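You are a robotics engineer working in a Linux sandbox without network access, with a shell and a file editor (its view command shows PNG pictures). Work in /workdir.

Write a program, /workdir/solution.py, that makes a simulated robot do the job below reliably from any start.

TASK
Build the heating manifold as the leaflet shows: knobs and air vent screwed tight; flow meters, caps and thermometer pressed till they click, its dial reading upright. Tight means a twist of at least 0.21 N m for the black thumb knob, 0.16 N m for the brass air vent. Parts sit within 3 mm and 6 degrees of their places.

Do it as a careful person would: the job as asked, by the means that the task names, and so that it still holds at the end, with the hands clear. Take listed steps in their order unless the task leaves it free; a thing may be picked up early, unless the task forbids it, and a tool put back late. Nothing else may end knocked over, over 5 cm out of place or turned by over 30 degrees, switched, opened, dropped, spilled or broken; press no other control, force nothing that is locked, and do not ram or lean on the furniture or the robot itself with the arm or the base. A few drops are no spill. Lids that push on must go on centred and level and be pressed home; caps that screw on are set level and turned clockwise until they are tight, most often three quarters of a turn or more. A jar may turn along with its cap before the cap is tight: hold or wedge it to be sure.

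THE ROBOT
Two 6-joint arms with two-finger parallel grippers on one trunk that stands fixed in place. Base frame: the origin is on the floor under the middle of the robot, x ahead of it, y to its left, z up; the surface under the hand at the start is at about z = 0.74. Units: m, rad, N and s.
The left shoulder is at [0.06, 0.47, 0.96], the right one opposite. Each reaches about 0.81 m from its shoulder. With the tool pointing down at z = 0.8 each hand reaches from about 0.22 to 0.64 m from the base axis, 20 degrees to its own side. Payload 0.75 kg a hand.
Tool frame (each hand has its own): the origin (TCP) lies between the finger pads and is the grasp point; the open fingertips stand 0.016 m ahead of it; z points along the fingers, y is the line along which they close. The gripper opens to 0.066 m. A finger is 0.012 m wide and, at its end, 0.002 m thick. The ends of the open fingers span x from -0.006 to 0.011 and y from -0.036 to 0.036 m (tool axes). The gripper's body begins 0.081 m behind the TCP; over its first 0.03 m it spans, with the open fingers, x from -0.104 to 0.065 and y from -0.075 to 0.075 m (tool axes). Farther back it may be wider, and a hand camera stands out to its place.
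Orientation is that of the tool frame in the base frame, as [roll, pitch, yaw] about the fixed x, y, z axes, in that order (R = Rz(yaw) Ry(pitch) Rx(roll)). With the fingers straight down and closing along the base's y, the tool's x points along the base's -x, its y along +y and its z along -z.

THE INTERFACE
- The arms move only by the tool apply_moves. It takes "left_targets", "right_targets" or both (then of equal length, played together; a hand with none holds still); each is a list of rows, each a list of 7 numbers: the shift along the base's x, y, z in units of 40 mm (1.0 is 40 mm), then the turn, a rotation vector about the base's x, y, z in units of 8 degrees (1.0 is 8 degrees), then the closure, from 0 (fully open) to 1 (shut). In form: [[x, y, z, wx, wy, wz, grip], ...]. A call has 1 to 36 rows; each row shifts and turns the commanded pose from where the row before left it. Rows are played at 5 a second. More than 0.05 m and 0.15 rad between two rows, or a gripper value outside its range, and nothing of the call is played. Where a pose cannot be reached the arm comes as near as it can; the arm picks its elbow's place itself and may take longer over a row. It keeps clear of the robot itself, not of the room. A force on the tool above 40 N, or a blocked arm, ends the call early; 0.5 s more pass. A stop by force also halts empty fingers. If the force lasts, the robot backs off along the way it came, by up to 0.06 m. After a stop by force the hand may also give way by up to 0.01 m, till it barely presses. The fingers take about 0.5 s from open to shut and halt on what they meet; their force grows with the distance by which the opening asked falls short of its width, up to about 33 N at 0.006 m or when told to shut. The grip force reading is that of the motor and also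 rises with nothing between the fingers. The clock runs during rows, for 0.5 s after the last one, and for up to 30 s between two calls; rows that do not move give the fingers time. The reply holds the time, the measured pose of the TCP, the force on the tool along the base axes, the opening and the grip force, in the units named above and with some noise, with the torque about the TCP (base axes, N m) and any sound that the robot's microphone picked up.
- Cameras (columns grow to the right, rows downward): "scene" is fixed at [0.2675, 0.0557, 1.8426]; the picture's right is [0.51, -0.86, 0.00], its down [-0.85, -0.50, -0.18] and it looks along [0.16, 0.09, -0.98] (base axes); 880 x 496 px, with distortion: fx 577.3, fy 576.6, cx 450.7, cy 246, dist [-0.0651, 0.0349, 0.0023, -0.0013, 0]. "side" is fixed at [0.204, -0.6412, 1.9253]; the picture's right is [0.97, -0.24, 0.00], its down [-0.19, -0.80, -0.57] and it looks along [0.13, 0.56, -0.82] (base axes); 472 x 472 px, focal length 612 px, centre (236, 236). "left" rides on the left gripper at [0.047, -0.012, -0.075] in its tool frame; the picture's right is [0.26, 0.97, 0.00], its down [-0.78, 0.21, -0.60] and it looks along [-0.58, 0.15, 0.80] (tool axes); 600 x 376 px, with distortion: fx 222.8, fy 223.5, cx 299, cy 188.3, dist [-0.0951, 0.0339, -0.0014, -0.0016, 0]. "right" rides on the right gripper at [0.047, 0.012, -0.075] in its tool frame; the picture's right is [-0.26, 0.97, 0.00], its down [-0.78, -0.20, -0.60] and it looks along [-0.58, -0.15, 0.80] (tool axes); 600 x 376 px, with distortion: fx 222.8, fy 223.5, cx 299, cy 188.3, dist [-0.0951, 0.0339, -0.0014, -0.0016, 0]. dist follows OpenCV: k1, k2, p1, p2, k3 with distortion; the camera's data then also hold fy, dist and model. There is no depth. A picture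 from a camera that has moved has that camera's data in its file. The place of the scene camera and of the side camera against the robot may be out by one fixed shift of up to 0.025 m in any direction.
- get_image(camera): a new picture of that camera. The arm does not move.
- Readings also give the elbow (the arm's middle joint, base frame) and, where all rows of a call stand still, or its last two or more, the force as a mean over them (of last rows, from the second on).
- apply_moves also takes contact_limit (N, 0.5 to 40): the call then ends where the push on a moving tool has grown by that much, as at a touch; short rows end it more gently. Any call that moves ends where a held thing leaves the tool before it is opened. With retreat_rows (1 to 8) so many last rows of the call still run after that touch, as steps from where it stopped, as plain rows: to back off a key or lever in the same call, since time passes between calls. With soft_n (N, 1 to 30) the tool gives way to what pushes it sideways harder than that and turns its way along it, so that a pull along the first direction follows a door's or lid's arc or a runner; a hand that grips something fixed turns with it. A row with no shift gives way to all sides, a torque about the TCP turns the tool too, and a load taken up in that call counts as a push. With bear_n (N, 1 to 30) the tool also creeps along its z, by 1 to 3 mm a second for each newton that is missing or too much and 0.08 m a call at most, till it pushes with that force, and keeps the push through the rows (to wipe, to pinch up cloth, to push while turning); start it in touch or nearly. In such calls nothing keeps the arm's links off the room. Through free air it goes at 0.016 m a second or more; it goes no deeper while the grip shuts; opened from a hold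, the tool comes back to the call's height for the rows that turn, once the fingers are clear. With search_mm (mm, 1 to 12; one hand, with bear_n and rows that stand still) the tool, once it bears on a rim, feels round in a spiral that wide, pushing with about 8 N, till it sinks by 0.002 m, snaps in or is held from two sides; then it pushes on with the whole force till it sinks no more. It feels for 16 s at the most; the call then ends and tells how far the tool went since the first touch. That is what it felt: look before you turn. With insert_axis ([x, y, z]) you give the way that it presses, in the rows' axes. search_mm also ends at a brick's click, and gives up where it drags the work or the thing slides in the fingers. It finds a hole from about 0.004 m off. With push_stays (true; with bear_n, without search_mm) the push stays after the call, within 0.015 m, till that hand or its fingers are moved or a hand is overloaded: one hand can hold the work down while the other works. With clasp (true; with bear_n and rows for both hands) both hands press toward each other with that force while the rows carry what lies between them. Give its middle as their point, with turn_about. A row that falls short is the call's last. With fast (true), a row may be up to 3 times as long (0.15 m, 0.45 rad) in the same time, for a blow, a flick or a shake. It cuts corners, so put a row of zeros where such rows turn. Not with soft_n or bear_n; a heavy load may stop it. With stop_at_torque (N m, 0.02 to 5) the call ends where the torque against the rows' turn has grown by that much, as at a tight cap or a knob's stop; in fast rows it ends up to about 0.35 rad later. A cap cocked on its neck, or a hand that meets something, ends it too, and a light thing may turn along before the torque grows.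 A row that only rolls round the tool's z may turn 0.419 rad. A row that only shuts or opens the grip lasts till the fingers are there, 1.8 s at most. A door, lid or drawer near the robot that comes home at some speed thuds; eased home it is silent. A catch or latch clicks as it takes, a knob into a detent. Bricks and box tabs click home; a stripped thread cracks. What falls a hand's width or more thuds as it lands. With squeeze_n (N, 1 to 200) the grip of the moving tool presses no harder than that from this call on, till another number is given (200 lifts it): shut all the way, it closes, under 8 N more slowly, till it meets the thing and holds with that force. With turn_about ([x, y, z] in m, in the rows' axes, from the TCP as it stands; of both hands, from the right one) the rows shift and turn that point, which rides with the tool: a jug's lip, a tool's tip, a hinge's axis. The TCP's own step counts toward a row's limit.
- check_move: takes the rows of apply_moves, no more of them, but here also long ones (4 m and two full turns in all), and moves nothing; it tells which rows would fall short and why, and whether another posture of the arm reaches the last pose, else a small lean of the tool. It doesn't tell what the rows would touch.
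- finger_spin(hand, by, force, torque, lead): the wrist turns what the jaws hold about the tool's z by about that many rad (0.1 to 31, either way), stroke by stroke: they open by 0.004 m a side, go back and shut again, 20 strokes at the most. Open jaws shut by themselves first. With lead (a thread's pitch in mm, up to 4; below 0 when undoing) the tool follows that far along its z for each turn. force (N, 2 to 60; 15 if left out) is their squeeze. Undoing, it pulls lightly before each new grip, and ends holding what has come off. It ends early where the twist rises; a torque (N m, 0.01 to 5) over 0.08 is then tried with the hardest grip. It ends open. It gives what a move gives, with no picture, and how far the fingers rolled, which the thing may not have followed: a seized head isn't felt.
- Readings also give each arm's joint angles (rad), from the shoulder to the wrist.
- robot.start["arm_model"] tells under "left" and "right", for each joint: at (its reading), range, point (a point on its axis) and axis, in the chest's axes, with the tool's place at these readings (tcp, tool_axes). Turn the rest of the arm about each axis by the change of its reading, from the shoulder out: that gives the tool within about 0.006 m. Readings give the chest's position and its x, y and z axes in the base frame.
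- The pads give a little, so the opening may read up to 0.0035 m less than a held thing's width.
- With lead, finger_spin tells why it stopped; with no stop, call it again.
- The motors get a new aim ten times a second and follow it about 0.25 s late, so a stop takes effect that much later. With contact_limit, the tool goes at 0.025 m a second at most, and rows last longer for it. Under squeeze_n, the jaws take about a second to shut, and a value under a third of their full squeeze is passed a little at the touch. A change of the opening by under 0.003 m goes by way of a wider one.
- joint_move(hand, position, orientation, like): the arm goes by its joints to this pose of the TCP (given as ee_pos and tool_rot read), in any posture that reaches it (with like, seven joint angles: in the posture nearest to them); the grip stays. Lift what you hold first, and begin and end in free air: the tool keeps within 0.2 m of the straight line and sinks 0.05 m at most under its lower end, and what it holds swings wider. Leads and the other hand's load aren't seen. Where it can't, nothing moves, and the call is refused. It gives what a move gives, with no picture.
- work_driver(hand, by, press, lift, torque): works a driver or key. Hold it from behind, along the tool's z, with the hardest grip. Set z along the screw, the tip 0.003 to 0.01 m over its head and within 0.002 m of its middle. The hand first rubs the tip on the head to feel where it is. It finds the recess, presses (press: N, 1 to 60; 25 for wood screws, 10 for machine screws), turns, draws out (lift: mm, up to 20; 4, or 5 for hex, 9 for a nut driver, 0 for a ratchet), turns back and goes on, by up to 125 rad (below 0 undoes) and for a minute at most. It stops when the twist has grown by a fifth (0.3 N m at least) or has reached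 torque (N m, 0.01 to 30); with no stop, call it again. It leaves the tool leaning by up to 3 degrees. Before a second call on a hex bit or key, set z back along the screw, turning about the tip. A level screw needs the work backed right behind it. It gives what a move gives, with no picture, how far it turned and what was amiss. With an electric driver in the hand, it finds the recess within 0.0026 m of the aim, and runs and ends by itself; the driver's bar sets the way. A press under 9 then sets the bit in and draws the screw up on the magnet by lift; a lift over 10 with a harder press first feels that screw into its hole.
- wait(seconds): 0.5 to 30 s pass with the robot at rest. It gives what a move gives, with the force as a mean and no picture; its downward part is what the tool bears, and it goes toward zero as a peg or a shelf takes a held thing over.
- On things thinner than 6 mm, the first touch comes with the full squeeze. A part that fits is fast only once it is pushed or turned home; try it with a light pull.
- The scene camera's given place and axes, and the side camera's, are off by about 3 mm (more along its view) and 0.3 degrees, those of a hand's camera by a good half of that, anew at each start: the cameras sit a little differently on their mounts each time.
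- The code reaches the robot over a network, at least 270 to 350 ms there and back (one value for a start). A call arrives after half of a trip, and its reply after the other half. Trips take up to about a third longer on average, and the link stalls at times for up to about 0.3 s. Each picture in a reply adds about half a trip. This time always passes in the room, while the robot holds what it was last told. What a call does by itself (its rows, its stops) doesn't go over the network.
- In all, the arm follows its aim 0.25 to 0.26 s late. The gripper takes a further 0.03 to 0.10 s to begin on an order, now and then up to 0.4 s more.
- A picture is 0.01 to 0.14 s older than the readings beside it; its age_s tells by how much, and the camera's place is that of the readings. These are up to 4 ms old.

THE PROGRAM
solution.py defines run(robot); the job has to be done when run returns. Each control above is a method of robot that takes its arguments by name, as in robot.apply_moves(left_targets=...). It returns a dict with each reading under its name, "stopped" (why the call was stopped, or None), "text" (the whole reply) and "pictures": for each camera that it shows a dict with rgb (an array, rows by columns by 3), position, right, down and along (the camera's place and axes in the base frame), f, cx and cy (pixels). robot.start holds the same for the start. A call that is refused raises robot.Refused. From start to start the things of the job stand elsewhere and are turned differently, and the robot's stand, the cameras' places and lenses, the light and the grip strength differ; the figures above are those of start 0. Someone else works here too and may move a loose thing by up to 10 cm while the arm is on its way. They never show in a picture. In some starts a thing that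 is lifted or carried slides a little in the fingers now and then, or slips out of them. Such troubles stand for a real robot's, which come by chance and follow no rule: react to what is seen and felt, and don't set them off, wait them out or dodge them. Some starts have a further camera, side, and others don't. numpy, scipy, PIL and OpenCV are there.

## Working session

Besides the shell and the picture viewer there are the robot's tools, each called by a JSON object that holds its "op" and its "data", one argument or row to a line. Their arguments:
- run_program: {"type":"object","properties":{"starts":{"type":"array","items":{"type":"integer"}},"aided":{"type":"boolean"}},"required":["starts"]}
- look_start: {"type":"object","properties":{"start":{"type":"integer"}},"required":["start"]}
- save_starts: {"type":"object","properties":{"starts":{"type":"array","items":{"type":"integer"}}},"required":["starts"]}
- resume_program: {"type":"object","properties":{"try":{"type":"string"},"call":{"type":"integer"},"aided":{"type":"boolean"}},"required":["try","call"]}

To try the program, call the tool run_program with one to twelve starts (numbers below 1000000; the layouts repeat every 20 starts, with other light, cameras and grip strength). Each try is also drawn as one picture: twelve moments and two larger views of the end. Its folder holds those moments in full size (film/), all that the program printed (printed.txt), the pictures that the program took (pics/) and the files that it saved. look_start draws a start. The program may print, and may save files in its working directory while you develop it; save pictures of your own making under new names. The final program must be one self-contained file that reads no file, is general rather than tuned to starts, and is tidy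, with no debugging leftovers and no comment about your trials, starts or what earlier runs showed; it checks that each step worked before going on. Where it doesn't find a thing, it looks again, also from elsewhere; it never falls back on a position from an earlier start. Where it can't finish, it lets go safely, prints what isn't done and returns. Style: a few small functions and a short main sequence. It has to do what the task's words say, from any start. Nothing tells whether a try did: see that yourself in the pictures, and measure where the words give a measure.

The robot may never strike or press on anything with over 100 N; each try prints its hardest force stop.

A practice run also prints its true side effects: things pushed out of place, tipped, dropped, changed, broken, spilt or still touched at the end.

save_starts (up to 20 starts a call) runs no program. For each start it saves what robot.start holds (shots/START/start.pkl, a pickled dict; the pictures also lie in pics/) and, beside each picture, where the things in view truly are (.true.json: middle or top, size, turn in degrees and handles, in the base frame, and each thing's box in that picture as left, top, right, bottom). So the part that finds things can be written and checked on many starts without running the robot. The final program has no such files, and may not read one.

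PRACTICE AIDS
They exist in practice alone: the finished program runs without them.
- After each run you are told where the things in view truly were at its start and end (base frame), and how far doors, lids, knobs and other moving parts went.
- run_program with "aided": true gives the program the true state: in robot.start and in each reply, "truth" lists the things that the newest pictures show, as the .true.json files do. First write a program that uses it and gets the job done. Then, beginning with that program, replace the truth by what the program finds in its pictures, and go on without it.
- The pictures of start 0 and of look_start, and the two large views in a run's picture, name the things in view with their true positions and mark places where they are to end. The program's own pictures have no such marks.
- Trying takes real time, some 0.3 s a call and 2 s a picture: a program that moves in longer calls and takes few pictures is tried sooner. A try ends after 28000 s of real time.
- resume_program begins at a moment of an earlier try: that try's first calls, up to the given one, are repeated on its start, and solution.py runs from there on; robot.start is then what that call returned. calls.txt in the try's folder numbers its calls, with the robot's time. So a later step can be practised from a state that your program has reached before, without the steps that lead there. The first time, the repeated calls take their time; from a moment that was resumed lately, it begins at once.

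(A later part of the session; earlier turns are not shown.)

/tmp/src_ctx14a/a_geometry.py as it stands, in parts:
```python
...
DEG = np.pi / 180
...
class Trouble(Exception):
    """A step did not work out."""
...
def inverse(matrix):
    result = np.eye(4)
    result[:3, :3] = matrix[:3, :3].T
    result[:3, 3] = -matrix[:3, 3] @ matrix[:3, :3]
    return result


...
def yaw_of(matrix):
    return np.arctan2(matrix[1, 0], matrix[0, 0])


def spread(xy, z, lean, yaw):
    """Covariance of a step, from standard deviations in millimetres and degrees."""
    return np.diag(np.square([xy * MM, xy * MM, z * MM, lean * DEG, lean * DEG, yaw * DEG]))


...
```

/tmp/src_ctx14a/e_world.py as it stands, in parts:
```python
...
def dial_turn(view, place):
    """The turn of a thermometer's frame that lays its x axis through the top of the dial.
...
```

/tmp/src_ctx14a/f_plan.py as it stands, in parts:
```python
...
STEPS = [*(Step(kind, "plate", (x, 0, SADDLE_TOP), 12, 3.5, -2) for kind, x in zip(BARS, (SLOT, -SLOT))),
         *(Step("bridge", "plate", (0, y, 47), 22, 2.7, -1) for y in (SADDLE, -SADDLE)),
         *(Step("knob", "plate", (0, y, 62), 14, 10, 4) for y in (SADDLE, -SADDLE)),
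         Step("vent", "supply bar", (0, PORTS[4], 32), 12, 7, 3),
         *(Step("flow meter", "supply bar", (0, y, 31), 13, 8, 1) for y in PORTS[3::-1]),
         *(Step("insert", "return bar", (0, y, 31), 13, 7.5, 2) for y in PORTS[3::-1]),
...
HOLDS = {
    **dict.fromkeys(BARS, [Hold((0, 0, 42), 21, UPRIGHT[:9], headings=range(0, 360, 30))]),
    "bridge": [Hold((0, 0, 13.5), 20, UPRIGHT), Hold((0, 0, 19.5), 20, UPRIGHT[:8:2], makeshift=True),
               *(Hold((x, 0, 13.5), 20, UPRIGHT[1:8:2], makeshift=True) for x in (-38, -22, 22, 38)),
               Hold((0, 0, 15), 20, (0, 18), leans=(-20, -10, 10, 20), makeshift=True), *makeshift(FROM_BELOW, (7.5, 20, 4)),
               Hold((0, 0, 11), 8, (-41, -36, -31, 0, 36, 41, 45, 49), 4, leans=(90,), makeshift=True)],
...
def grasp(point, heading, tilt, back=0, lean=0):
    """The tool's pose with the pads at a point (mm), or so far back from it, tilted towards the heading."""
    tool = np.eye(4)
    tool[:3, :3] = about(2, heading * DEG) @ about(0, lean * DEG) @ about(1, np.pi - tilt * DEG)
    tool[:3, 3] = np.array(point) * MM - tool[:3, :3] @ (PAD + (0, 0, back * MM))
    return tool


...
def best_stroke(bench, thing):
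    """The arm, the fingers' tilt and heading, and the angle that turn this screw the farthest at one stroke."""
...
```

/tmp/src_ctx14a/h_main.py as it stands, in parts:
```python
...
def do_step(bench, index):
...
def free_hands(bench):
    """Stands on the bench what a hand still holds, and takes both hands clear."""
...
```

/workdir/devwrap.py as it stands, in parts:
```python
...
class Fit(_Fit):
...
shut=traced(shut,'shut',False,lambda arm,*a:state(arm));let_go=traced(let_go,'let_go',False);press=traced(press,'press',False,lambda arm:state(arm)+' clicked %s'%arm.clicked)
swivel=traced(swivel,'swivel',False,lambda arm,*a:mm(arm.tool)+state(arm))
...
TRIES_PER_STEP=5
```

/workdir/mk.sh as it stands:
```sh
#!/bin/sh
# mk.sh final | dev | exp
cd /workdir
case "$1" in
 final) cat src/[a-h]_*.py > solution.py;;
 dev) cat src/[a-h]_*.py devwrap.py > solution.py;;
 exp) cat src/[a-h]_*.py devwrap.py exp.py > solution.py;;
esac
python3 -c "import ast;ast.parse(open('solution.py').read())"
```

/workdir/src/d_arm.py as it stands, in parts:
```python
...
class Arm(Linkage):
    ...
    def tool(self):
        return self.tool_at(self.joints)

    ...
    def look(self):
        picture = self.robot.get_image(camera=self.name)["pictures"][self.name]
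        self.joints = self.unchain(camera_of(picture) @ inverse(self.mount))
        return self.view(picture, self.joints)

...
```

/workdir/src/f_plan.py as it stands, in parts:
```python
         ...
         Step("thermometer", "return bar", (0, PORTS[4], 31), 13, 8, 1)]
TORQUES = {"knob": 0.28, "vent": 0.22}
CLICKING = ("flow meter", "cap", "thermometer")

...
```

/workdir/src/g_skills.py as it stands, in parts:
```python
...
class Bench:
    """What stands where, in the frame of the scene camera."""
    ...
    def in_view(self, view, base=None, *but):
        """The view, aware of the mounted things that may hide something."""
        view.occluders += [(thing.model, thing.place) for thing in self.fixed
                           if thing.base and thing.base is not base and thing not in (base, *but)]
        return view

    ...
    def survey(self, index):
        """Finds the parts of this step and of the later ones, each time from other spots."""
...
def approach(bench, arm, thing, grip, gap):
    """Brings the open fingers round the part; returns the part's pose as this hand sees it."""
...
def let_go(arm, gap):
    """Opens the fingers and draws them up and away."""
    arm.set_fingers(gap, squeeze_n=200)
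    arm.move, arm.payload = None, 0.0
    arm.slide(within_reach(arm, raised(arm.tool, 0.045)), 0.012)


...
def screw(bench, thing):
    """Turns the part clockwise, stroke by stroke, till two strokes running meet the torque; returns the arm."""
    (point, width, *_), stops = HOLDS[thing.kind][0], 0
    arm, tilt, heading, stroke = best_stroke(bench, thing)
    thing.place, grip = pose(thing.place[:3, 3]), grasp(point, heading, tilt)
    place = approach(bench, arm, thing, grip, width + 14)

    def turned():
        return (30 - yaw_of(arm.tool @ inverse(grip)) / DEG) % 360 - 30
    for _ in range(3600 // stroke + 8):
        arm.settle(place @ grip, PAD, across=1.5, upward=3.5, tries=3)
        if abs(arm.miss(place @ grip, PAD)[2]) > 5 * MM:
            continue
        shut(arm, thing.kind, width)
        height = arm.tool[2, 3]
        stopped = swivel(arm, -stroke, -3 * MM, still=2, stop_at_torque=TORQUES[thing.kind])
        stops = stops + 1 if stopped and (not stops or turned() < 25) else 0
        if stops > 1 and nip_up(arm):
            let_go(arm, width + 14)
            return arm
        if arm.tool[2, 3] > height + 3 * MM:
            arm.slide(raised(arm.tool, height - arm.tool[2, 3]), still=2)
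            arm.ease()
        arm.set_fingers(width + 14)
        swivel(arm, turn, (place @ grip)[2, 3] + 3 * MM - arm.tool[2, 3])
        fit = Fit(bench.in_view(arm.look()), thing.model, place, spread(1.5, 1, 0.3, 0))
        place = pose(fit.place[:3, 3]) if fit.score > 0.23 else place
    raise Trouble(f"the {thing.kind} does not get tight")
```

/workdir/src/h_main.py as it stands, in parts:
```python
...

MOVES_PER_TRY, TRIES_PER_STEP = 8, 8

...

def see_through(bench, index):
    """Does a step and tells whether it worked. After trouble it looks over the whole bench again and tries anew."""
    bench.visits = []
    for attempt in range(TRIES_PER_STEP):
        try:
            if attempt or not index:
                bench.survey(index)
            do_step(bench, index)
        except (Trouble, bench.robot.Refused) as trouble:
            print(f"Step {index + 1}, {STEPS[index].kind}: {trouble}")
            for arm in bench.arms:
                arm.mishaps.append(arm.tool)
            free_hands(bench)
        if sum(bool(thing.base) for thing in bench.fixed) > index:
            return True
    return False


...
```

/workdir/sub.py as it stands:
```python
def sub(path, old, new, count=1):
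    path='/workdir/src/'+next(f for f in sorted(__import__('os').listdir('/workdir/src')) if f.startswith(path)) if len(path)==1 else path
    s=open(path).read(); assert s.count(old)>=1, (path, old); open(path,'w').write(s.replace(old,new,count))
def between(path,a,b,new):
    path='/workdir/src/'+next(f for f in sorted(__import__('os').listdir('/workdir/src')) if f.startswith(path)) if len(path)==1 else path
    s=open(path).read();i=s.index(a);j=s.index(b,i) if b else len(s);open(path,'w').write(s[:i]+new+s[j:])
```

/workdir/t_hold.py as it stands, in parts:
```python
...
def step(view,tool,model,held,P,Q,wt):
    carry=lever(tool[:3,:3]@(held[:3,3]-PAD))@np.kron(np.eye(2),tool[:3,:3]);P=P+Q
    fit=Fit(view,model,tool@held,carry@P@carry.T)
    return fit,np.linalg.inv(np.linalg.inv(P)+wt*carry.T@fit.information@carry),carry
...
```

```bash
cd /workdir; python3 - <<'E'
exec(open('sub.py').read())
sub('g','swivel(arm, turn, (place','swivel(arm, turned(), (place')
sub('g','''    raise Trouble(f"the {thing.kind} does not get tight")
''','''    raise Trouble(f"the {thing.kind} does not get tight")


def dial_error(bench, arm, thing):
    """By how many degrees the mounted thermometer's dial is turned from upright."""
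    view = bench.in_view(arm.look(), None, thing)
    fit = Fit(view, thing.model, thing.place, spread(3, 3, 1.5, 0))
    if fit.score < 0.26:
        raise Trouble("the dial does not show")
    return yaw_of(inverse(thing.place) @ fit.place @ dial_turn(view, fit.place)) / DEG


def turn_dial(bench, thing):
    """Turns the mounted thermometer towards upright; returns the arm."""
    point, width, *_ = HOLDS[thing.kind][0]
    arm, tilt, heading, stroke = best_stroke(bench, thing)
    approach(bench, arm, thing, grasp(point, heading - stroke / 2 - yaw_of(thing.place) / DEG, tilt), width + 14)
    error = dial_error(bench, arm, thing)
    shut(arm, thing.kind, width)
    swivel(arm, np.clip(-error, -stroke / 2, stroke / 2), still=2)
    let_go(arm, width + 14)
    return arm
''')
sub('f','''TORQUES = {"knob": 0.28, "vent": 0.22}
''','''TORQUES, LEAST_TWIST, AMPLE_TWIST = {"knob": 0.28, "vent": 0.22}, 0.3, 0.45
''')
between('h','def see_through(',None,'''def recover(bench, task, trouble):
    """Tells of the trouble, notes where the hands were, so as to shun these poses, and frees the hands."""
    print(f"{task}: {trouble}")
    for arm in bench.arms:
        arm.mishaps.append(arm.tool)
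    free_hands(bench)


def see_through(bench, index):
    """Does a step and tells whether it worked. After trouble it looks over the whole bench again and tries anew."""
    bench.visits = []
    for attempt in range(TRIES_PER_STEP):
        try:
            if attempt or not index:
                bench.survey(index)
            do_step(bench, index)
        except (Trouble, bench.robot.Refused) as trouble:
            recover(bench, f"Step {index + 1}, {STEPS[index].kind}", trouble)
        if sum(bool(thing.base) for thing in bench.fixed) > index:
            return True
    return False


def right_dial(bench):
    """Looks at the mounted thermometer and turns it if need be; tells whether its dial reads upright."""
    thing = bench.thing("thermometer")
    arm = min(bench.arms, key=lambda arm: np.linalg.norm(arm.tool[:3, 3] - thing.middle))
    for attempt in range(TRIES_PER_STEP):
        try:
            arm = turn_dial(bench, thing) if attempt else arm
            if abs(dial_error(bench, arm, thing)) < DIAL_TOLERANCE:
                return True
        except (Trouble, bench.robot.Refused) as trouble:
            recover(bench, "Dial", trouble)
    return False


def run(robot):
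    bench = Bench(robot)
    for index in range(len(STEPS)):
        if not see_through(bench, index):
            print("Not done:", ", ".join(step.kind for step in STEPS[index:]))
            return
    upright = right_dial(bench)
    free_hands(bench)
    print("The manifold is built." if upright else "Not done: the dial does not read upright")
''')
sub('h','MOVES_PER_TRY, TRIES_PER_STEP = 8, 8','MOVES_PER_TRY, TRIES_PER_STEP, DIAL_TOLERANCE = 8, 8, 3.5')
E
sed -n 80,140p devwrap.py; cat src/a_geometry.py
```

```text
    try: found=_find(views,wanted,known,foreign,hints)
    finally: QUIET[0]=0
    SURVEYS.append(dict(n=SPY[0].n,views=[(v.picture['no'],v.camera,[(next((k for k,m in MODELS.items() if m is mo),'f'),pl) for mo,pl in v.occluders]) for v in views],wanted=wanted,
                        known=[(k.kind,k.place,k.base and k.base.kind) for k in known],foreign=foreign,hints=before,found=[(f.kind,f.place,f.score) for f in found],scenery=BENCHES[0].scenery,errors=[a.errors for a in BENCHES[0].arms]))
    say('found %d of %d, cpu %.0f'%(len(found),len(wanted),time.process_time()-t))
    for f in found:
        if not any(k==f.kind and np.linalg.norm(p[:3,3]-f.place[:3,3])<0.005 for k,p in before): say('   ',show(f),'%.2f'%f.score)
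    return found
BENCHES=[]
_binit=Bench.__init__
def _init(s,robot): BENCHES.append(s);_binit(s,robot)
Bench.__init__=_init
for _n in 'do_step pick set_down mount insert offer screw check_seat free_hands approach'.split(): globals()[_n]=traced(globals()[_n],_n)
next_move=traced(next_move,'next_move',False);best_stroke=(lambda f:lambda *a:(lambda r:(say('stroke',show(tuple(r))),r)[1])(f(*a)))(best_stroke)
travel=traced(travel,'travel',False,lambda arm,goal,*a:st(difference(goal,arm.tool)))
lower=traced(lower,'lower',False,lambda arm,place,h:st(difference(arm.tool@arm.held,place))+state(arm))
Arm.wriggle=traced(Arm.wriggle,'wriggle',False,lambda arm,r:st(difference(arm.tool@arm.held,FEED[0]))+state(arm));FEED=[0];_feed=traced(feed,'feed',False)
def feed(arm,place,step): FEED[0]=place;return _feed(arm,place,step)
shut=traced(shut,'shut',False,lambda arm,*a:state(arm));let_go=traced(let_go,'let_go',False);press=traced(press,'press',False,lambda arm:state(arm)+' clicked %s'%arm.clicked)
swivel=traced(swivel,'swivel',False,lambda arm,*a:mm(arm.tool)+state(arm))
Arm.settle=traced(Arm.settle,'settle',False,lambda arm,goal,point,*a:st(arm.miss(goal,point)))
Bench.survey=traced(Bench.survey,'survey');Router.drop_off=traced(Router.drop_off,'drop_off',False)
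_run=run
def run(robot):
    SPY[0]=robot=Spy(robot);t=time.time()
    try: MAIN(robot)
    except Exception: traceback.print_exc(file=_txt);print(traceback.format_exc()[-600:])
    finally:
        _txt.flush();print('calls',robot.n,'clock %.0f'%robot.clock,'real %.0f cpu %.0f rss %.0f'%(time.time()-t,time.process_time(),resource.getrusage(0).ru_maxrss/1024))
        pickle.dump(dict(events=EVENTS,assemblies=ASSEMBLIES,surveys=SURVEYS,calls=robot.calls,start={k:v for k,v in robot.start.items() if k!='pictures'}),open('log.pkl','wb'))
MAIN=_run
TRIES_PER_STEP=5
"""Builds the heating manifold: bars, bridges, knobs, vent, flow meters, inserts, caps, thermometer.

Every part has a small solid model. The scene camera finds the parts roughly; the hand cameras
fit the models' edges to place them exactly, and calibrate the arms against the base plate.
Poses are 4 x 4 matrices in metres; the models' measures are in millimetres.
"""
import collections
import contextlib
import functools
import itertools

import cv2
import numpy as np
from scipy.spatial.transform import Rotation

MM = 0.001
DEG = np.pi / 180
BENCH = 0.74
ON_THE_LEVEL = np.array([1, 1, 0, 0, 0, 1])


class Trouble(Exception):
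    """A step did not work out."""


# ---------------------------------------------------------------- poses

def pose(position=(0, 0, 0), turn=(0, 0, 0)):
    """Pose from a position and a rotation vector."""
    matrix = np.eye(4)
    matrix[:3, :3] = cv2.Rodrigues(np.array(turn, float))[0]
    matrix[:3, 3] = position
    return matrix


def inverse(matrix):
    result = np.eye(4)
    result[:3, :3] = matrix[:3, :3].T
    result[:3, 3] = -matrix[:3, 3] @ matrix[:3, :3]
    return result


def apply(matrix, points):
    return np.asarray(points) @ matrix[:3, :3].T + matrix[:3, 3]


def apply_each(matrices, points):
    return points @ matrices[:, :3, :3].transpose(0, 2, 1) + matrices[:, None, :3, 3]


def nudged(matrix, step):
    """The pose shifted by step[:3] and turned about its own origin by step[3:], in the outer axes."""
    result = pose(matrix[:3, 3] + step[:3], step[3:])
    result[:3, :3] = result[:3, :3] @ matrix[:3, :3]
    return result


def raised(matrix, height):
    return nudged(matrix, (0, 0, height, 0, 0, 0))


def difference(goal, start):
    """The step that nudges start into goal."""
    turn = Rotation.from_matrix(goal[:3, :3] @ start[:3, :3].T).as_rotvec()
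    return np.r_[goal[:3, 3] - start[:3, 3], turn]


def lever(offset):
    """Maps a step of a pose to the step of a pose that rides with it at this offset."""
    result = np.eye(6)
    result[:3, 3:] = np.cross(np.eye(3), offset).T
    return result


def unit(vectors):
    return vectors / (np.linalg.norm(vectors, axis=-1, keepdims=True) + 1e-12)


def yaw_of(matrix):
    return np.arctan2(matrix[1, 0], matrix[0, 0])


def spread(xy, z, lean, yaw):
    """Covariance of a step, from standard deviations in millimetres and degrees."""
    return np.diag(np.square([xy * MM, xy * MM, z * MM, lean * DEG, lean * DEG, yaw * DEG]))


def wobble(place, pivot, xy, z, lean, spin):
    """Like spread, but the turns are about the pose's own axes, through a pivot given in its frame."""
    carry = np.eye(6)
    carry[3:, 3:] = place[:3, :3]
    carry = lever(-place[:3, :3] @ pivot) @ carry
    return carry @ spread(xy, z, lean, spin) @ carry.T


def ramp(values, low, high):
    return np.clip((values - low) / (high - low), 0, 1)


# ---------------------------------------------------------------- solid models

BLUE, RED, BRASS, GREY, WHITE, DARK, WOOD, NOTHING = range(8)


def block(colour, x, y, z):
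    (x0, x1), (y0, y1), (z0, z1) = sorted(x), sorted(y), sorted(z)
    ring = [(x0, y0), (x1, y0), (x1, y1), (x0, y1)]
    return colour, np.c_[ring, [z0] * 4], np.c_[ring, [z1] * 4]


def wedge(colour, lower, upper):
    """A solid between two level rectangles, each (x range, y range, z)."""
    return (colour, *(block(colour, x, y, (z, z))[1] for x, y, z in (lower, upper)))


def drum(colour, radius, z, at=(0, 0), sides=20, top_radius=None):
    angles = np.arange(sides) * 2 * np.pi / sides
    ring = np.c_[np.cos(angles), np.sin(angles)]
    return (colour, np.c_[at + ring * radius, [z[0]] * sides],
            np.c_[at + ring * (top_radius or radius), [z[1]] * sides])


def bore(radius, z, at=(0, 0)):
    """The dark mouth of a hole."""
    return drum(DARK, radius, (z, z + 0.1), at, 20 if radius > 4 else 12)


def moved(solid, position=(0, 0, 0), turn=(0, 0, 0)):
    colour, lower, upper = solid
    return colour, apply(pose(position, turn), lower), apply(pose(position, turn), upper)


def fill(canvas, pixels, value):
    cv2.fillConvexPoly(canvas, cv2.convexHull((pixels * 16).astype(np.int32)), value, shift=4)


class Model:
    """Convex prisms, each (colour, lower ring, upper ring), with points sampled along their edges."""

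    def __init__(self, solids, spacing=2.0):
        self.solids = solids
        planes, samples, self.first_plane = [], [], []
        for index, (colour, lower, upper) in enumerate(solids):
            sides = unit(np.cross(np.roll(lower, -1, 0) - lower, upper - lower))
            bottom = -unit(np.cross(lower, np.roll(lower, -1, 0)).sum(0))
            top = unit(np.cross(upper, np.roll(upper, -1, 0)).sum(0))
            self.first_plane.append(len(planes))
            planes += [np.r_[n, -n @ p * MM] for n, p in zip([*sides, bottom, top], [*lower, lower[0], upper[0]])]
            for i in range(len(lower)):
                for a, b, faces, sharp in ((lower[i - 1], lower[i], (bottom, sides[i - 1]), True),
                                           (upper[i - 1], upper[i], (top, sides[i - 1]), True),
                                           (lower[i], upper[i], (sides[i - 1], sides[i]), len(lower) < 8)):
                    count = int(np.linalg.norm(b - a) / spacing + 0.877) or 1
                    samples += [np.r_[(a + (b - a) * (k + 0.5) / count) * MM, (b - a) / count * MM, *faces,
                                      sharp, colour, index] for k in range(count)]
        self.planes = np.array(planes, np.float32)
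        samples = np.array(samples)
        colours = np.array([solid[0] for solid in solids])
        touching = (self.depths(samples[:, :3]) < 0.05 * MM) & (samples[:, 14:] != np.arange(len(solids)))
        samples = samples[~(touching & (samples[:, 13:14] == colours)).any(1)]
        self.points, self.spans, self.face_a, self.face_b = (samples[:, i:i + 3] for i in (0, 3, 6, 9))
        self.sharp, self.colour = samples[:, 12] > 0, samples[:, 13].astype(int)
        self.corners = np.vstack([ring for solid in solids for ring in solid[1:]]) * MM
        self.feet = np.vstack([ring for solid in solids for ring in solid[1:] if np.ptp(ring, axis=0).max() > 8]) * MM
        self.middle = (self.corners.min(0) + self.corners.max(0)) / 2
        self.core = np.vstack([0.6 * ring + 0.2 * (solid[1] + solid[2]).mean(0) for solid in solids for ring in solid[1:]]) * MM

    def posed(self, place):
        """Each solid's colour and corners at this pose, the highest last."""
        solids = [(colour, apply(place, np.vstack(rings) * MM)) for colour, *rings in self.solids]
        return sorted(solids, key=lambda solid: solid[1][:, 2].max())

    def paint(self, shape, project, place, below=np.inf):
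        """A picture of the colours of the solids that begin below this height."""
        canvas = np.full(shape, NOTHING, np.uint8)
        for colour, corners in self.posed(place):
            if corners[:, 2].min() < below:
                fill(canvas, project(corners), colour)
        return canvas

    def heights(self, points):
        return np.asarray(points, np.float32) @ self.planes[:, :3].T + self.planes[:, 3]

    def depths(self, points):
        """About how far each point lies outside each solid."""
        return np.maximum.reduceat(self.heights(points), self.first_plane, axis=1)

    def hides(self, points, eye, margin=-0.3 * MM):
        """Which points cannot be seen from the eye."""
        start, end = self.heights(points) - margin, self.heights(eye) - margin
        with np.errstate(divide="ignore", invalid="ignore"):
            crossing = start / (start - end)
        enter = np.maximum.reduceat(np.where(start > 0, np.where(end > 0, 2, crossing), 0), self.first_plane, axis=1)
        leave = np.minimum.reduceat(np.where((start <= 0) & (end > 0), crossing, 1), self.first_plane, axis=1)
        return (enter < leave).any(1)
```

```bash
cd /workdir; cat src/b_models.py src/c_vision.py
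```

```text
# ---------------------------------------------------------------- the things on the bench

PORTS = (84, 42, 0, -42, -84)
SLOT, SADDLE = 37, 122
PLATE_TOP, SADDLE_TOP, STUD_TOP, BAR_HEIGHT, PORT_TOP = 12, 24, 76, 30, 44
RACK_TOP, DIAL = 18, 34
RACK_HOLES = list(itertools.product((99, 35.5, -19, -71.8, -124.5), (-29.8, 29.8)))


def plate_model():
    solids = [block(DARK, (-78, 78), (-156, 156), (0, PLATE_TOP))]
    for end in (1, -1):
        y = (end * (SADDLE - 10), end * (SADDLE + 10))
        solids += [block(GREY, (-60, 60), y, (PLATE_TOP, SADDLE_TOP)), block(GREY, (-21.4, 21.4), y, (SADDLE_TOP, 33)),
                   wedge(GREY, ((-21.4, 21.4), y, 33), ((-19, 19), y, 36)), drum(GREY, 3, (36, STUD_TOP), (0, end * SADDLE), 12)]
        for row, colour in ((1, RED), (-1, BLUE)):
            solids += [drum(GREY, 4.4, (PLATE_TOP, 16), (row * 69, end * 146), 12),
                       block(colour, (row * 25, row * 49), (end * 141, end * 148), (PLATE_TOP, 36)),
                       block(GREY, (row * 52.6, row * 60), y, (SADDLE_TOP, 33)),
                       wedge(GREY, ((row * 52.6, row * 60), y, 33), ((row * 55, row * 60), y, 36))]
    return Model(solids)


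def bar_model(band):
    def beam(colour, y, half):
        ring = np.array([(2.5 - half, -half), (half - 2.5, -half), (half, 2.5 - half), (half, half - 2.5)])
        x, z = np.vstack([ring, -ring]).T
        return (colour, *(np.c_[x, [end] * 8, z + BAR_HEIGHT / 2] for end in sorted(y, reverse=True)))

    solids = [beam(GREY, (-139, 139), 15), beam(band, (102.5, 105.5), 15.15), beam(band, (-102.5, -105.5), 15.15)]
    for y in PORTS:
        solids += [drum(BRASS, 10.7, (BAR_HEIGHT, PORT_TOP), (0, y)), bore(6, PORT_TOP, (0, y))]
    for y, (radius, span) in itertools.product(PORTS[:4], ((10.5, (15, 21)), (8, (21, 30)))):
        solids.append(moved(drum(BRASS, radius, span, sides=12), (0, y, 15), (0, -np.pi / 2, 0)))
    return Model(solids)


def turned(*steps, more=()):
    """A turned part from its steps: colour, radius, lower and upper height, and the upper radius of a cone."""
    return Model([drum(colour, radius, (low, high), top_radius=max(cone, default=None))
                  for colour, radius, low, high, *cone in steps] + list(more), 1.5)


@functools.lru_cache(None)
def finger_model(opening, solid=False):
    """Both fingers in the tool's frame: their open frames, or their bulk, which hides things."""
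    solids = []
    for side in (1, -1):
        def cut(x, z):
            return x, (side * (opening / 2 + 0.102 * (16 - z)), side * (opening / 2 + 2.5 + 0.29 * (16 - z))), z
        solids += [wedge(DARK, cut((-6.8, 12.9), -1.2), cut((-0.7, 8.9), 16)),
                   wedge(DARK, cut((-25.9, -16.5), -55.4), cut((-6.8, 3), -1.2)),
                   wedge(DARK, cut((11.2, 22.6), -42.8), cut((3, 12.9), -1.2)),
                   wedge(DARK, cut((22.9, 27.3), -55.4), cut((11.2, 25.2), -42.8)),
                   wedge(DARK, cut((-25, 26), -66), cut((-25.9, 27.3), -55.4))]
        if solid:
            solids += [wedge(DARK, cut((-22, 14), -46), cut((-6, 6), -1.2)),
                       block(DARK, (-27, 30.5), (side * (opening / 2 + 6), side * (opening / 2 + 33)), (-81, -46))]
    return Model(solids, 50 if solid else 2)


OPEN_PORT = Model([bore(6, 13)], 1)
MODELS = {
    "plate": plate_model(),
    "rack": Model([block(WOOD, (-148, 148), (-52.5, 52.5), (0, RACK_TOP))] + [bore(6, RACK_TOP, at) for at in RACK_HOLES]),
    "supply bar": bar_model(RED),
    "return bar": bar_model(BLUE),
    "bridge": Model([block(GREY, (-58, 58), (-10, 10), (7, 15)), block(GREY, (53, 58), (-10, 10), (0, 7)),
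                     block(GREY, (-58, -53), (-10, 10), (0, 7)), bore(3.6, 15), bore(3.6, 6.9)]),
    "knob": turned((BRASS, 8, 0, 5.3), (DARK, 14.5, 5.3, 18.1), more=[bore(3, 18.1), bore(3, -0.1)]),
    "vent": turned((BRASS, 5.6, 0, 12.4), (BRASS, 10.3, 12.4, 18.6), (BRASS, 13.2, 18.6, 20.5, 14.8), (BRASS, 14.8, 20.5, 49),
                   (BRASS, 15.6, 49, 57), (DARK, 4, 57, 65)),
    "flow meter": turned((BRASS, 5.7, 0, 12.8), (BRASS, 10.3, 12.8, 18), (RED, 9.6, 18, 28.3), (WHITE, 7.75, 28.3, 56.2),
                         (WHITE, 7.75, 56.2, 58.5, 5.6)),
    "insert": turned((BRASS, 5.7, 0, 12), (BRASS, 9, 12, 24), (GREY, 1.6, 24, 28)),
    "cap": turned((BLUE, 14.3, 0, 32.2), (BLUE, 14.3, 32.2, 35.2, 12.2), more=[bore(11.5, -0.1)]),
    "thermometer": turned((BRASS, 5.9, 0, 13), (GREY, 7.2, 13, 21.5), (WHITE, 16.2, 21.5, 21.6), (GREY, 16.3, 21.6, 23.2, 17.9),
                          (GREY, 17.9, 23.2, 33.9), (WHITE, 17.5, 33.9, DIAL)),
}


# ---------------------------------------------------------------- pictures and edge fitting

# For each colour: how its outline shows in log red, green and blue (inside minus outside), and
# how much a mere step in brightness counts.
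CONTRAST = np.array([(-0.7, 0, 0.7), (1.1, -1.1, 0), (0.3, 1.2, -1.5), (-1.3, 0, 1.3), (-0.6, 0.4, 1.0),
                     (-1.0, -0.4, 0.7), (0.8, 0.8, -0.6)])
SHADING = np.array([0.15, 0.15, 0.25, 0.8, 0.3, 0.3, 0.3])

CELL = 2 * MM
GRID = np.stack(np.meshgrid(np.arange(0.12, 0.82, CELL), np.arange(-0.46, 0.70, CELL), indexing="ij"), -1)


def level(height):
    """Every fifth of the grid's points, at so many millimetres above the bench."""
    return np.insert(GRID[2::5, 2::5], 2, BENCH + height * MM, axis=2)


class View:
    """A picture with its lens and the believed pose of its camera."""

    def __init__(self, picture, camera, occluders=()):
        self.picture, self.camera, self.occluders = picture, camera, list(occluders)
        self.focal = np.array([picture["f"], picture.get("fy", picture["f"])])
        self.centre = np.array([picture["cx"], picture["cy"]])
        self.distortion = np.array(picture.get("dist", np.zeros(5)), float)
        self.size = np.array(picture["rgb"].shape[1::-1])
        self.logs = np.log(picture["rgb"].astype(np.float32) + 14)

    def project(self, points):
        local = apply(inverse(self.camera), points)
        flat = np.clip(local[..., :2] / np.maximum(local[..., 2:], 1e-3), -3, 3)
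        x, y = flat[..., 0], flat[..., 1]
        k1, k2, p1, p2, k3 = self.distortion
        r2 = x * x + y * y
        scale = 1 + r2 * (k1 + r2 * (k2 + r2 * k3))
        bent = np.stack([x * scale + 2 * p1 * x * y + p2 * (r2 + 2 * x * x),
                         y * scale + 2 * p2 * x * y + p1 * (r2 + 2 * y * y)], -1)
        return self.centre + self.focal * bent

    def sees(self, points):
        pixels = self.project(points)
        seen = ((pixels > 3) & (pixels < self.size - 4)).all(1)
        for model, place in self.occluders:
            back = inverse(place)
            seen[seen] = ~model.hides(apply(back, points[seen]), apply(back, self.camera[:3, 3]), 0.4 * MM)
        return seen

    def sample(self, points):
        """The logarithms of red, green and blue at a table of points."""
        return cv2.remap(self.logs, np.float32(self.project(points)), None, cv2.INTER_LINEAR)

    def sharpness(self, points):
        """How well a level patch at each point shows."""
        sight = self.camera[:3, 3] - points
        return self.sees(points) * (self.focal[0] * MM * sight[:, 2] / (sight * sight).sum(1)) ** 2

    def materials(self):
        """How much, up to 255, each pixel looks like each of the colours, judged against the bench's brown."""
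        points = level(0).reshape(-1, 3)
        column, row = self.project(points[self.sees(points)]).astype(int).T
        samples = self.logs[row, column]
        warmth = samples[:, 0] - samples[:, 2]
        bench = np.median(samples[warmth >= np.median(warmth)], axis=0)
        red, green, blue = cv2.split(self.logs - bench)
        cold, light = blue - red, (red + green + blue) / 3
        is_blue = ramp(cold, 0.58, 0.82) * ramp(-red, -0.35, -0.15)
        pale, bright = ramp(cold, 0.12, 0.3) * (1 - is_blue), ramp(light, 0.05, 0.35)
        return np.uint8(255 * np.array([
            is_blue, ramp(red - 1.3 * green + 0.3 * blue, 0.12, 0.28), ramp(1.8 * green - 0.8 * red - blue, 0.1, 0.24),
            pale * (0.7 + 0.3 * bright), pale * (0.3 + 0.7 * bright), pale * (1 - 0.6 * bright),
            ramp(light, 0.1, 0.3) * ramp(-cold, -0.1, 0.02)]))

    def slopes(self, low, high, mixes, blur):
        """Gradients (x + iy) of mixes of the colours within a window, scaled to the height of a step."""
        smooth = cv2.GaussianBlur(self.logs[low[1]:high[1], low[0]:high[0]], (0, 0), blur)
        mixed = [cv2.transform(smooth, mix[None] * 1.25 * np.hypot(blur, 0.9)) for mix in mixes]
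        return np.array([cv2.merge([cv2.Sobel(one, -1, dx, 1 - dx, ksize=1) for dx in (1, 0)]) for one in mixed]).view(np.complex64)


class Outline:
    """The edge points of a posed model that a view can see, and how they move with the pose."""

    def __init__(self, view, model, place, most=500):
        eye = apply(inverse(place), view.camera[:3, 3])
        sight = eye - model.points
        front_a, front_b = (sight * model.face_a).sum(1) > 0, (sight * model.face_b).sum(1) > 0
        index = np.flatnonzero((front_a != front_b) | (front_a & model.sharp))
        points = apply(place, model.points[index])
        pixels = view.project(points)
        along = view.project(points + model.spans[index] @ place[:3, :3].T) - pixels
        framed = ((pixels > 3) & (pixels < view.size - 4)).all(1)
        length = np.linalg.norm(along, axis=1) * framed
        self.stride = max(1.5, length.sum() / (2 * most))
        pick = np.flatnonzero(np.diff(np.floor(np.cumsum(length) / self.stride), prepend=0) > 0)
        pick = pick[~model.hides(model.points[index[pick]], eye)]
        seen = view.sees(points[pick])
        self.share = framed.mean() * seen.sum() / max(len(seen), 1)
        pick = pick[seen]
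        self.index, points, along = index[pick], points[pick], unit(along[pick])
        self.pixels = view.project(points)
        shifts = np.stack([view.project(points + 1e-5 * axis) - self.pixels for axis in np.eye(3)], -1) / 1e-5
        self.motion = np.concatenate([shifts, np.cross((points - place[:3, 3])[:, None], shifts)], -1)
        outward = np.cross(model.spans[self.index], sight[self.index])
        outward *= np.sign((outward * (model.face_a + model.face_b)[self.index]).sum(1))[:, None]
        normals = along[:, ::-1] * (1, -1)
        self.normals = normals * np.sign(np.einsum("ni,nij,nj->n", normals, shifts, outward @ place[:3, :3].T))[:, None]
        self.colour = model.colour[self.index]
        self.rim = (front_a != front_b)[self.index]
        self.weight = np.where(self.rim, 1.0, 0.4)

    def strength(self, view, steps, blur):
        """For each step of the pose, how much the picture looks like the outline's edges there."""
        motion, steps = np.float32(self.motion), np.float32(steps)
        column, row = (np.int32(np.clip(steps @ motion[:, k].T + np.float32(self.pixels[:, k] + 0.5), 0, int(view.size[k]) - 1))
                       for k in (0, 1))
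        low = np.maximum(np.array([column.min(), row.min()]) - 3 * blur, 0)
        colours, channel = np.unique(self.colour, return_inverse=True)
        slopes = view.slopes(low, np.array([column.max(), row.max()]) + 3 * blur, [np.full(3, 1 / 3), *CONTRAST[colours]], blur)
        cell, across = (row - int(low[1])) * slopes.shape[2] + column - int(low[0]), np.complex64(self.normals @ (1, -1j))
        shade = np.abs((slopes.take(cell) * across).real) * np.float32(np.where(self.rim, SHADING[self.colour], 1))
        colour = np.maximum(-(slopes.take(cell + np.int32(channel + 1) * slopes[0].size) * across).real, 0) * self.rim
        return np.tanh(1.5 * (colour + shade)) @ np.float32(self.weight / self.weight.sum())

    def profiles(self, view, offsets):
        """Edge strength, interpolated, at these distances along each point's normal."""
        grid = (self.pixels[:, None] + offsets[:, None] * self.normals[:, None]).astype(np.float32)
        rise = np.gradient(cv2.remap(view.logs, grid, None, cv2.INTER_CUBIC, borderMode=cv2.BORDER_REPLICATE), offsets, axis=1)
        rise = cv2.GaussianBlur(rise, (9, 1), 2)
        colour = np.maximum(-np.einsum("nsc,nc->ns", rise, CONTRAST[self.colour]), 0)
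        shade = np.abs(rise.mean(2))
        return 3 * np.where(self.rim[:, None], colour + SHADING[self.colour, None] * shade, shade)

    def offsets(self, view, reach):
        """For each point, the distance to the likeliest edge near it and that edge's weight."""
        steps = np.arange(-2 * reach - 1.5, 2 * reach + 1.6, 0.25)
        profile = self.profiles(view, steps)
        peaks = (profile >= np.roll(profile, 1, 1)) & (profile > np.roll(profile, -1, 1))
        peaks[:, [0, -1]] = False
        merit = peaks * np.tanh(1.5 * profile) * np.exp(-0.5 * (steps / reach) ** 2)
        best = np.clip(merit.argmax(1), 1, len(steps) - 2)
        before, at, after = (profile[np.arange(len(best)), best + k] for k in (-1, 0, 1))
        fine = np.clip(0.5 * (after - before) / np.maximum(2 * at - before - after, 1e-6), -0.5, 0.5)
        return steps[best] + 0.25 * fine, merit.max(1) * self.weight


class Fit:
    """A model's pose in a view: the score tells how well its edges show, the share how much of it is in sight."""

    def __init__(self, view, model, guess, prior):
        self.view, self.model, self.guess = view, model, guess
        self.place, self.prior = guess, prior + 1e-10 * np.eye(6)
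        self.score, self.share, self.information = 0.0, 0.0, np.zeros((6, 6))
        if self.search():
            self.polish()

    def search(self, draws=1500):
        """Draws poses from the prior and narrows down on the best of them, from blurred edges to sharp ones."""
        random = np.random.default_rng(0)
        root, stiffness = np.linalg.cholesky(self.prior), np.linalg.inv(self.prior)
        steps, centre = None, np.zeros(6)
        for _ in range(8):
            outline = Outline(self.view, self.model, nudged(self.guess, centre), 110)
            if len(outline.index) < 12:
                return False
            moves = outline.motion.reshape(-1, 6) / np.sqrt(len(outline.index))
            if steps is None:
                width = np.linalg.norm(moves @ root)
                blur = 4 if width > 14 else 2 if width > 5 else 1
                steps = 1.3 * random.standard_normal((draws * (4 if width > 14 else 1), 6)) @ root.T
                steps[0] = 0
            else:
                cloud = np.linalg.inv(np.linalg.cholesky(stiffness + moves.T @ moves * 6 / blur ** 2))
                steps = np.vstack([steps, np.repeat(steps, 15, 0) + random.standard_normal((15 * len(steps), 6)) @ cloud])
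            merit = outline.strength(self.view, steps - centre, blur) - 0.002 * (steps @ stiffness * steps).sum(1)
            steps = steps[np.argsort(-merit)[:30]]
            settled = np.linalg.norm(moves @ (steps[0] - centre)) < blur
            centre = steps[0]
            if settled and blur == 1:
                break
            blur = max(1, blur // 2) if settled else blur
        self.place = nudged(self.guess, centre)
        return True

    def polish(self):
        """Gauss-Newton steps on the distances to the nearest edges."""
        stiffness = np.linalg.inv(self.prior)
        for reach in (1.8, 1.3, 1.0, 0.8, 0.8):
            outline = Outline(self.view, self.model, self.place)
            if len(outline.index) < 12:
                return
            offsets, weights = outline.offsets(self.view, reach)
            slopes = np.einsum("ni,nij->nj", outline.normals, outline.motion)
            weighted = slopes.T * weights * min(1.0, outline.stride / 8) / 0.5 ** 2
            self.information = weighted @ slopes
            pull = weighted @ offsets - stiffness @ difference(self.place, self.guess)
            self.place = nudged(self.place, np.linalg.solve(self.information + stiffness, pull))
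        self.score = weights.sum() / outline.weight.sum()
        self.share = outline.share
```

```bash
cd /workdir; sh mk.sh final; wc solution.py; awk 'length>128 {print FILENAME": "FNR": "length}' src/[a-h]_*.py | wc -l; awk 'length>128 {print FILENAME": "FNR": "$0}' src/[a-h]_*.py; python3 - <<'E'
import ast,re,collections
s=open('solution.py').read();t=ast.parse(s)
names=collections.Counter(re.findall(r'[A-Za-z_]\w*',s))
defs=set()
for n in ast.walk(t):
    if isinstance(n,(ast.FunctionDef,ast.ClassDef)): defs.add(n.name)
    if isinstance(n,ast.Name) and isinstance(n.ctx,ast.Store): defs.add(n.id)
    if isinstance(n,ast.Attribute) and isinstance(n.ctx,ast.Store): defs.add(n.attr)
    if isinstance(n,ast.arg): defs.add(n.arg)
print([d for d in defs if names[d]<2])
# unused locals / args per function
for f in ast.walk(t):
    if isinstance(f,ast.FunctionDef):
        loads={n.id for n in ast.walk(f) if isinstance(n,ast.Name) and isinstance(n.ctx,ast.Load)}
        st={n.id for n in ast.walk(f) if isinstance(n,ast.Name) and isinstance(n.ctx,ast.Store)}|{a.arg for a in f.args.args}
        u=st-loads-{'_','self'}
        if u: print(f.name,u)
print(sorted(((f.end_lineno-f.lineno+1,f.name) for f in ast.walk(t) if isinstance(f,ast.FunctionDef)),reverse=True)[:10])
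E
```

```text
 1869 12206 97946 solution.py
24
src/b_models.py: 17:                    wedge(GREY, ((-21.4, 21.4), y, 33), ((-19, 19), y, 36)), drum(GREY, 3, (36, STUD_TOP), (0, end * SADDLE), 12)]
src/c_vision.py: 80:         return np.array([cv2.merge([cv2.Sobel(one, -1, dx, 1 - dx, ksize=1) for dx in (1, 0)]) for one in mixed]).view(np.complex64)
src/e_world.py: 100:         stands, lifted = abs(self.place[2, 2]) > np.cos(12 * DEG), apply(self.place, self.model.feet)[:, 2].min() > BENCH + 3 * MM
src/e_world.py: 250:     hints += [hint.overturned().examine(views, hint.doubt(2.5)) for hint in hints if hint.kind == "bridge" and hint not in found]
src/f_plan.py: 54:     "fallen thermometer": [*makeshift(UPRIGHT + STEEP + ACROSS, (27, 35, 4)), *makeshift(FROM_BELOW, (24.5, 35, 4), (12, 13, 3))],
src/f_plan.py: 98:     return np.float32(np.vstack([np.array(body) * MM, fingers.points, np.unique(fingers.corners, axis=0), tips[tips[:, 2] > -5 * MM]]))
src/f_plan.py: 122:     cost = np.interp(elbow, (0.42, 0.6, 0.8, 1.1), (3, 2.5, 1.3, 0)) + np.interp(pitch, (0.2, 0.45), (1.2, 0)) + 0.5 * twist ** 2
src/f_plan.py: 175:             costs[index] += np.interp(excess, (-1.2, -0.2, 0.5, 2.2), (0, 1.5, 15, 30), right=np.inf) * np.where(there[..., 1] > here[..., 1], 0.3, 1)
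src/f_plan.py: 190:             lies = min(RESTS[self.thing.kind], key=lambda rest: abs(resting(self.thing.model, rest.lean, 0, rest.roll)[2, 2] - rise))
src/f_plan.py: 205:         costs = 60 * np.maximum(ample - clearance, 0) + np.where(clearance > 8 * MM, 3 * np.linalg.norm(centres - home, axis=1), np.inf)
src/f_plan.py: 207:             alike = np.trace(visit[:3, :3].T @ attitude[:3, :3]) > 2.8 or self.kind in ROUND and abs(visit[2, 2] * attitude[2, 2]) > 0.9
src/f_plan.py: 224:                 stops += [(spot @ attitude, cost + (4 if lean or roll else 2) + min((self.lifts(spot @ settled).min(2) + exits).min(), limit))
src/f_plan.py: 293:     ways = [Thing(step.kind, raised(place, height * MM)) for place in (moves[0].thing.place, goal) for height in range(0, 60, 12)]
src/f_plan.py: 315:                 options.append((costs[first:last + 1].max() + 30 / (last - first), arm, tilt, headings[last], 10 * (last - first)))
src/g_skills.py: 32:     arm.follow(np.r_[arm.joints_for(straight(start, up)), middle[:1], middle, middle[-1:], arm.joints_for(straight(over, goal))])
src/g_skills.py: 94:             fit = max((Fit(view, model, guess.place @ turn, spread(5, 12, 0.3, 2)) for guess in guesses for turn in turns((0, 180))),
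src/g_skills.py: 105:         """Pictures of the whole bench from one hand, so far aside of its usual spots; those that show the plate calibrate the arm."""
src/g_skills.py: 153:     for handicap, shifts, angles in ((0, (shift, shift / 2, shift), (turn,) * 3), (0.13, (3, 0.7, 3), (1.5, 7, 1.5)), (0.2, (6, 2, 6), (6, 12, 6))):
src/g_skills.py: 160:     arm.held = inverse(tool) @ fit.place @ (dial_turn(view, fit.place) if thing.kind == "thermometer" and arm.move.direct else np.eye(4))
src/g_skills.py: 185:         miss, empty = difference(fit.place, seen), thing.kind == "insert" and Fit(view, OPEN_PORT, seen, spread(0.5, 0.5, 0.1, 0)).score
src/g_skills.py: 186:         if fit.score > max(0.28, empty) and abs(miss[2]) < 3.5 * MM and np.hypot(*miss[:2]) < 4 * MM and np.linalg.norm(miss[3:]) < 7 * DEG:
src/g_skills.py: 314:     """Presses down harder and harder; tells whether it clicked. Each joint is led by what it gives, so the hand keeps its line."""
src/g_skills.py: 341:     """Lowers the part onto its mate and presses it home if it clicks; failing that, looks again and tries a little to the side."""
src/g_skills.py: 363:     """Twists on in small steps till the twist is ample, the joints' friction included; tells whether the part held against it."""
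['run']
[(36, 'next_move'), (28, 'screw'), (27, 'search'), (27, '__init__'), (27, '__init__'), (25, 'examine'), (21, 'find'), (19, 'spots'), (19, 'settle'), (19, 'proposals')]
```

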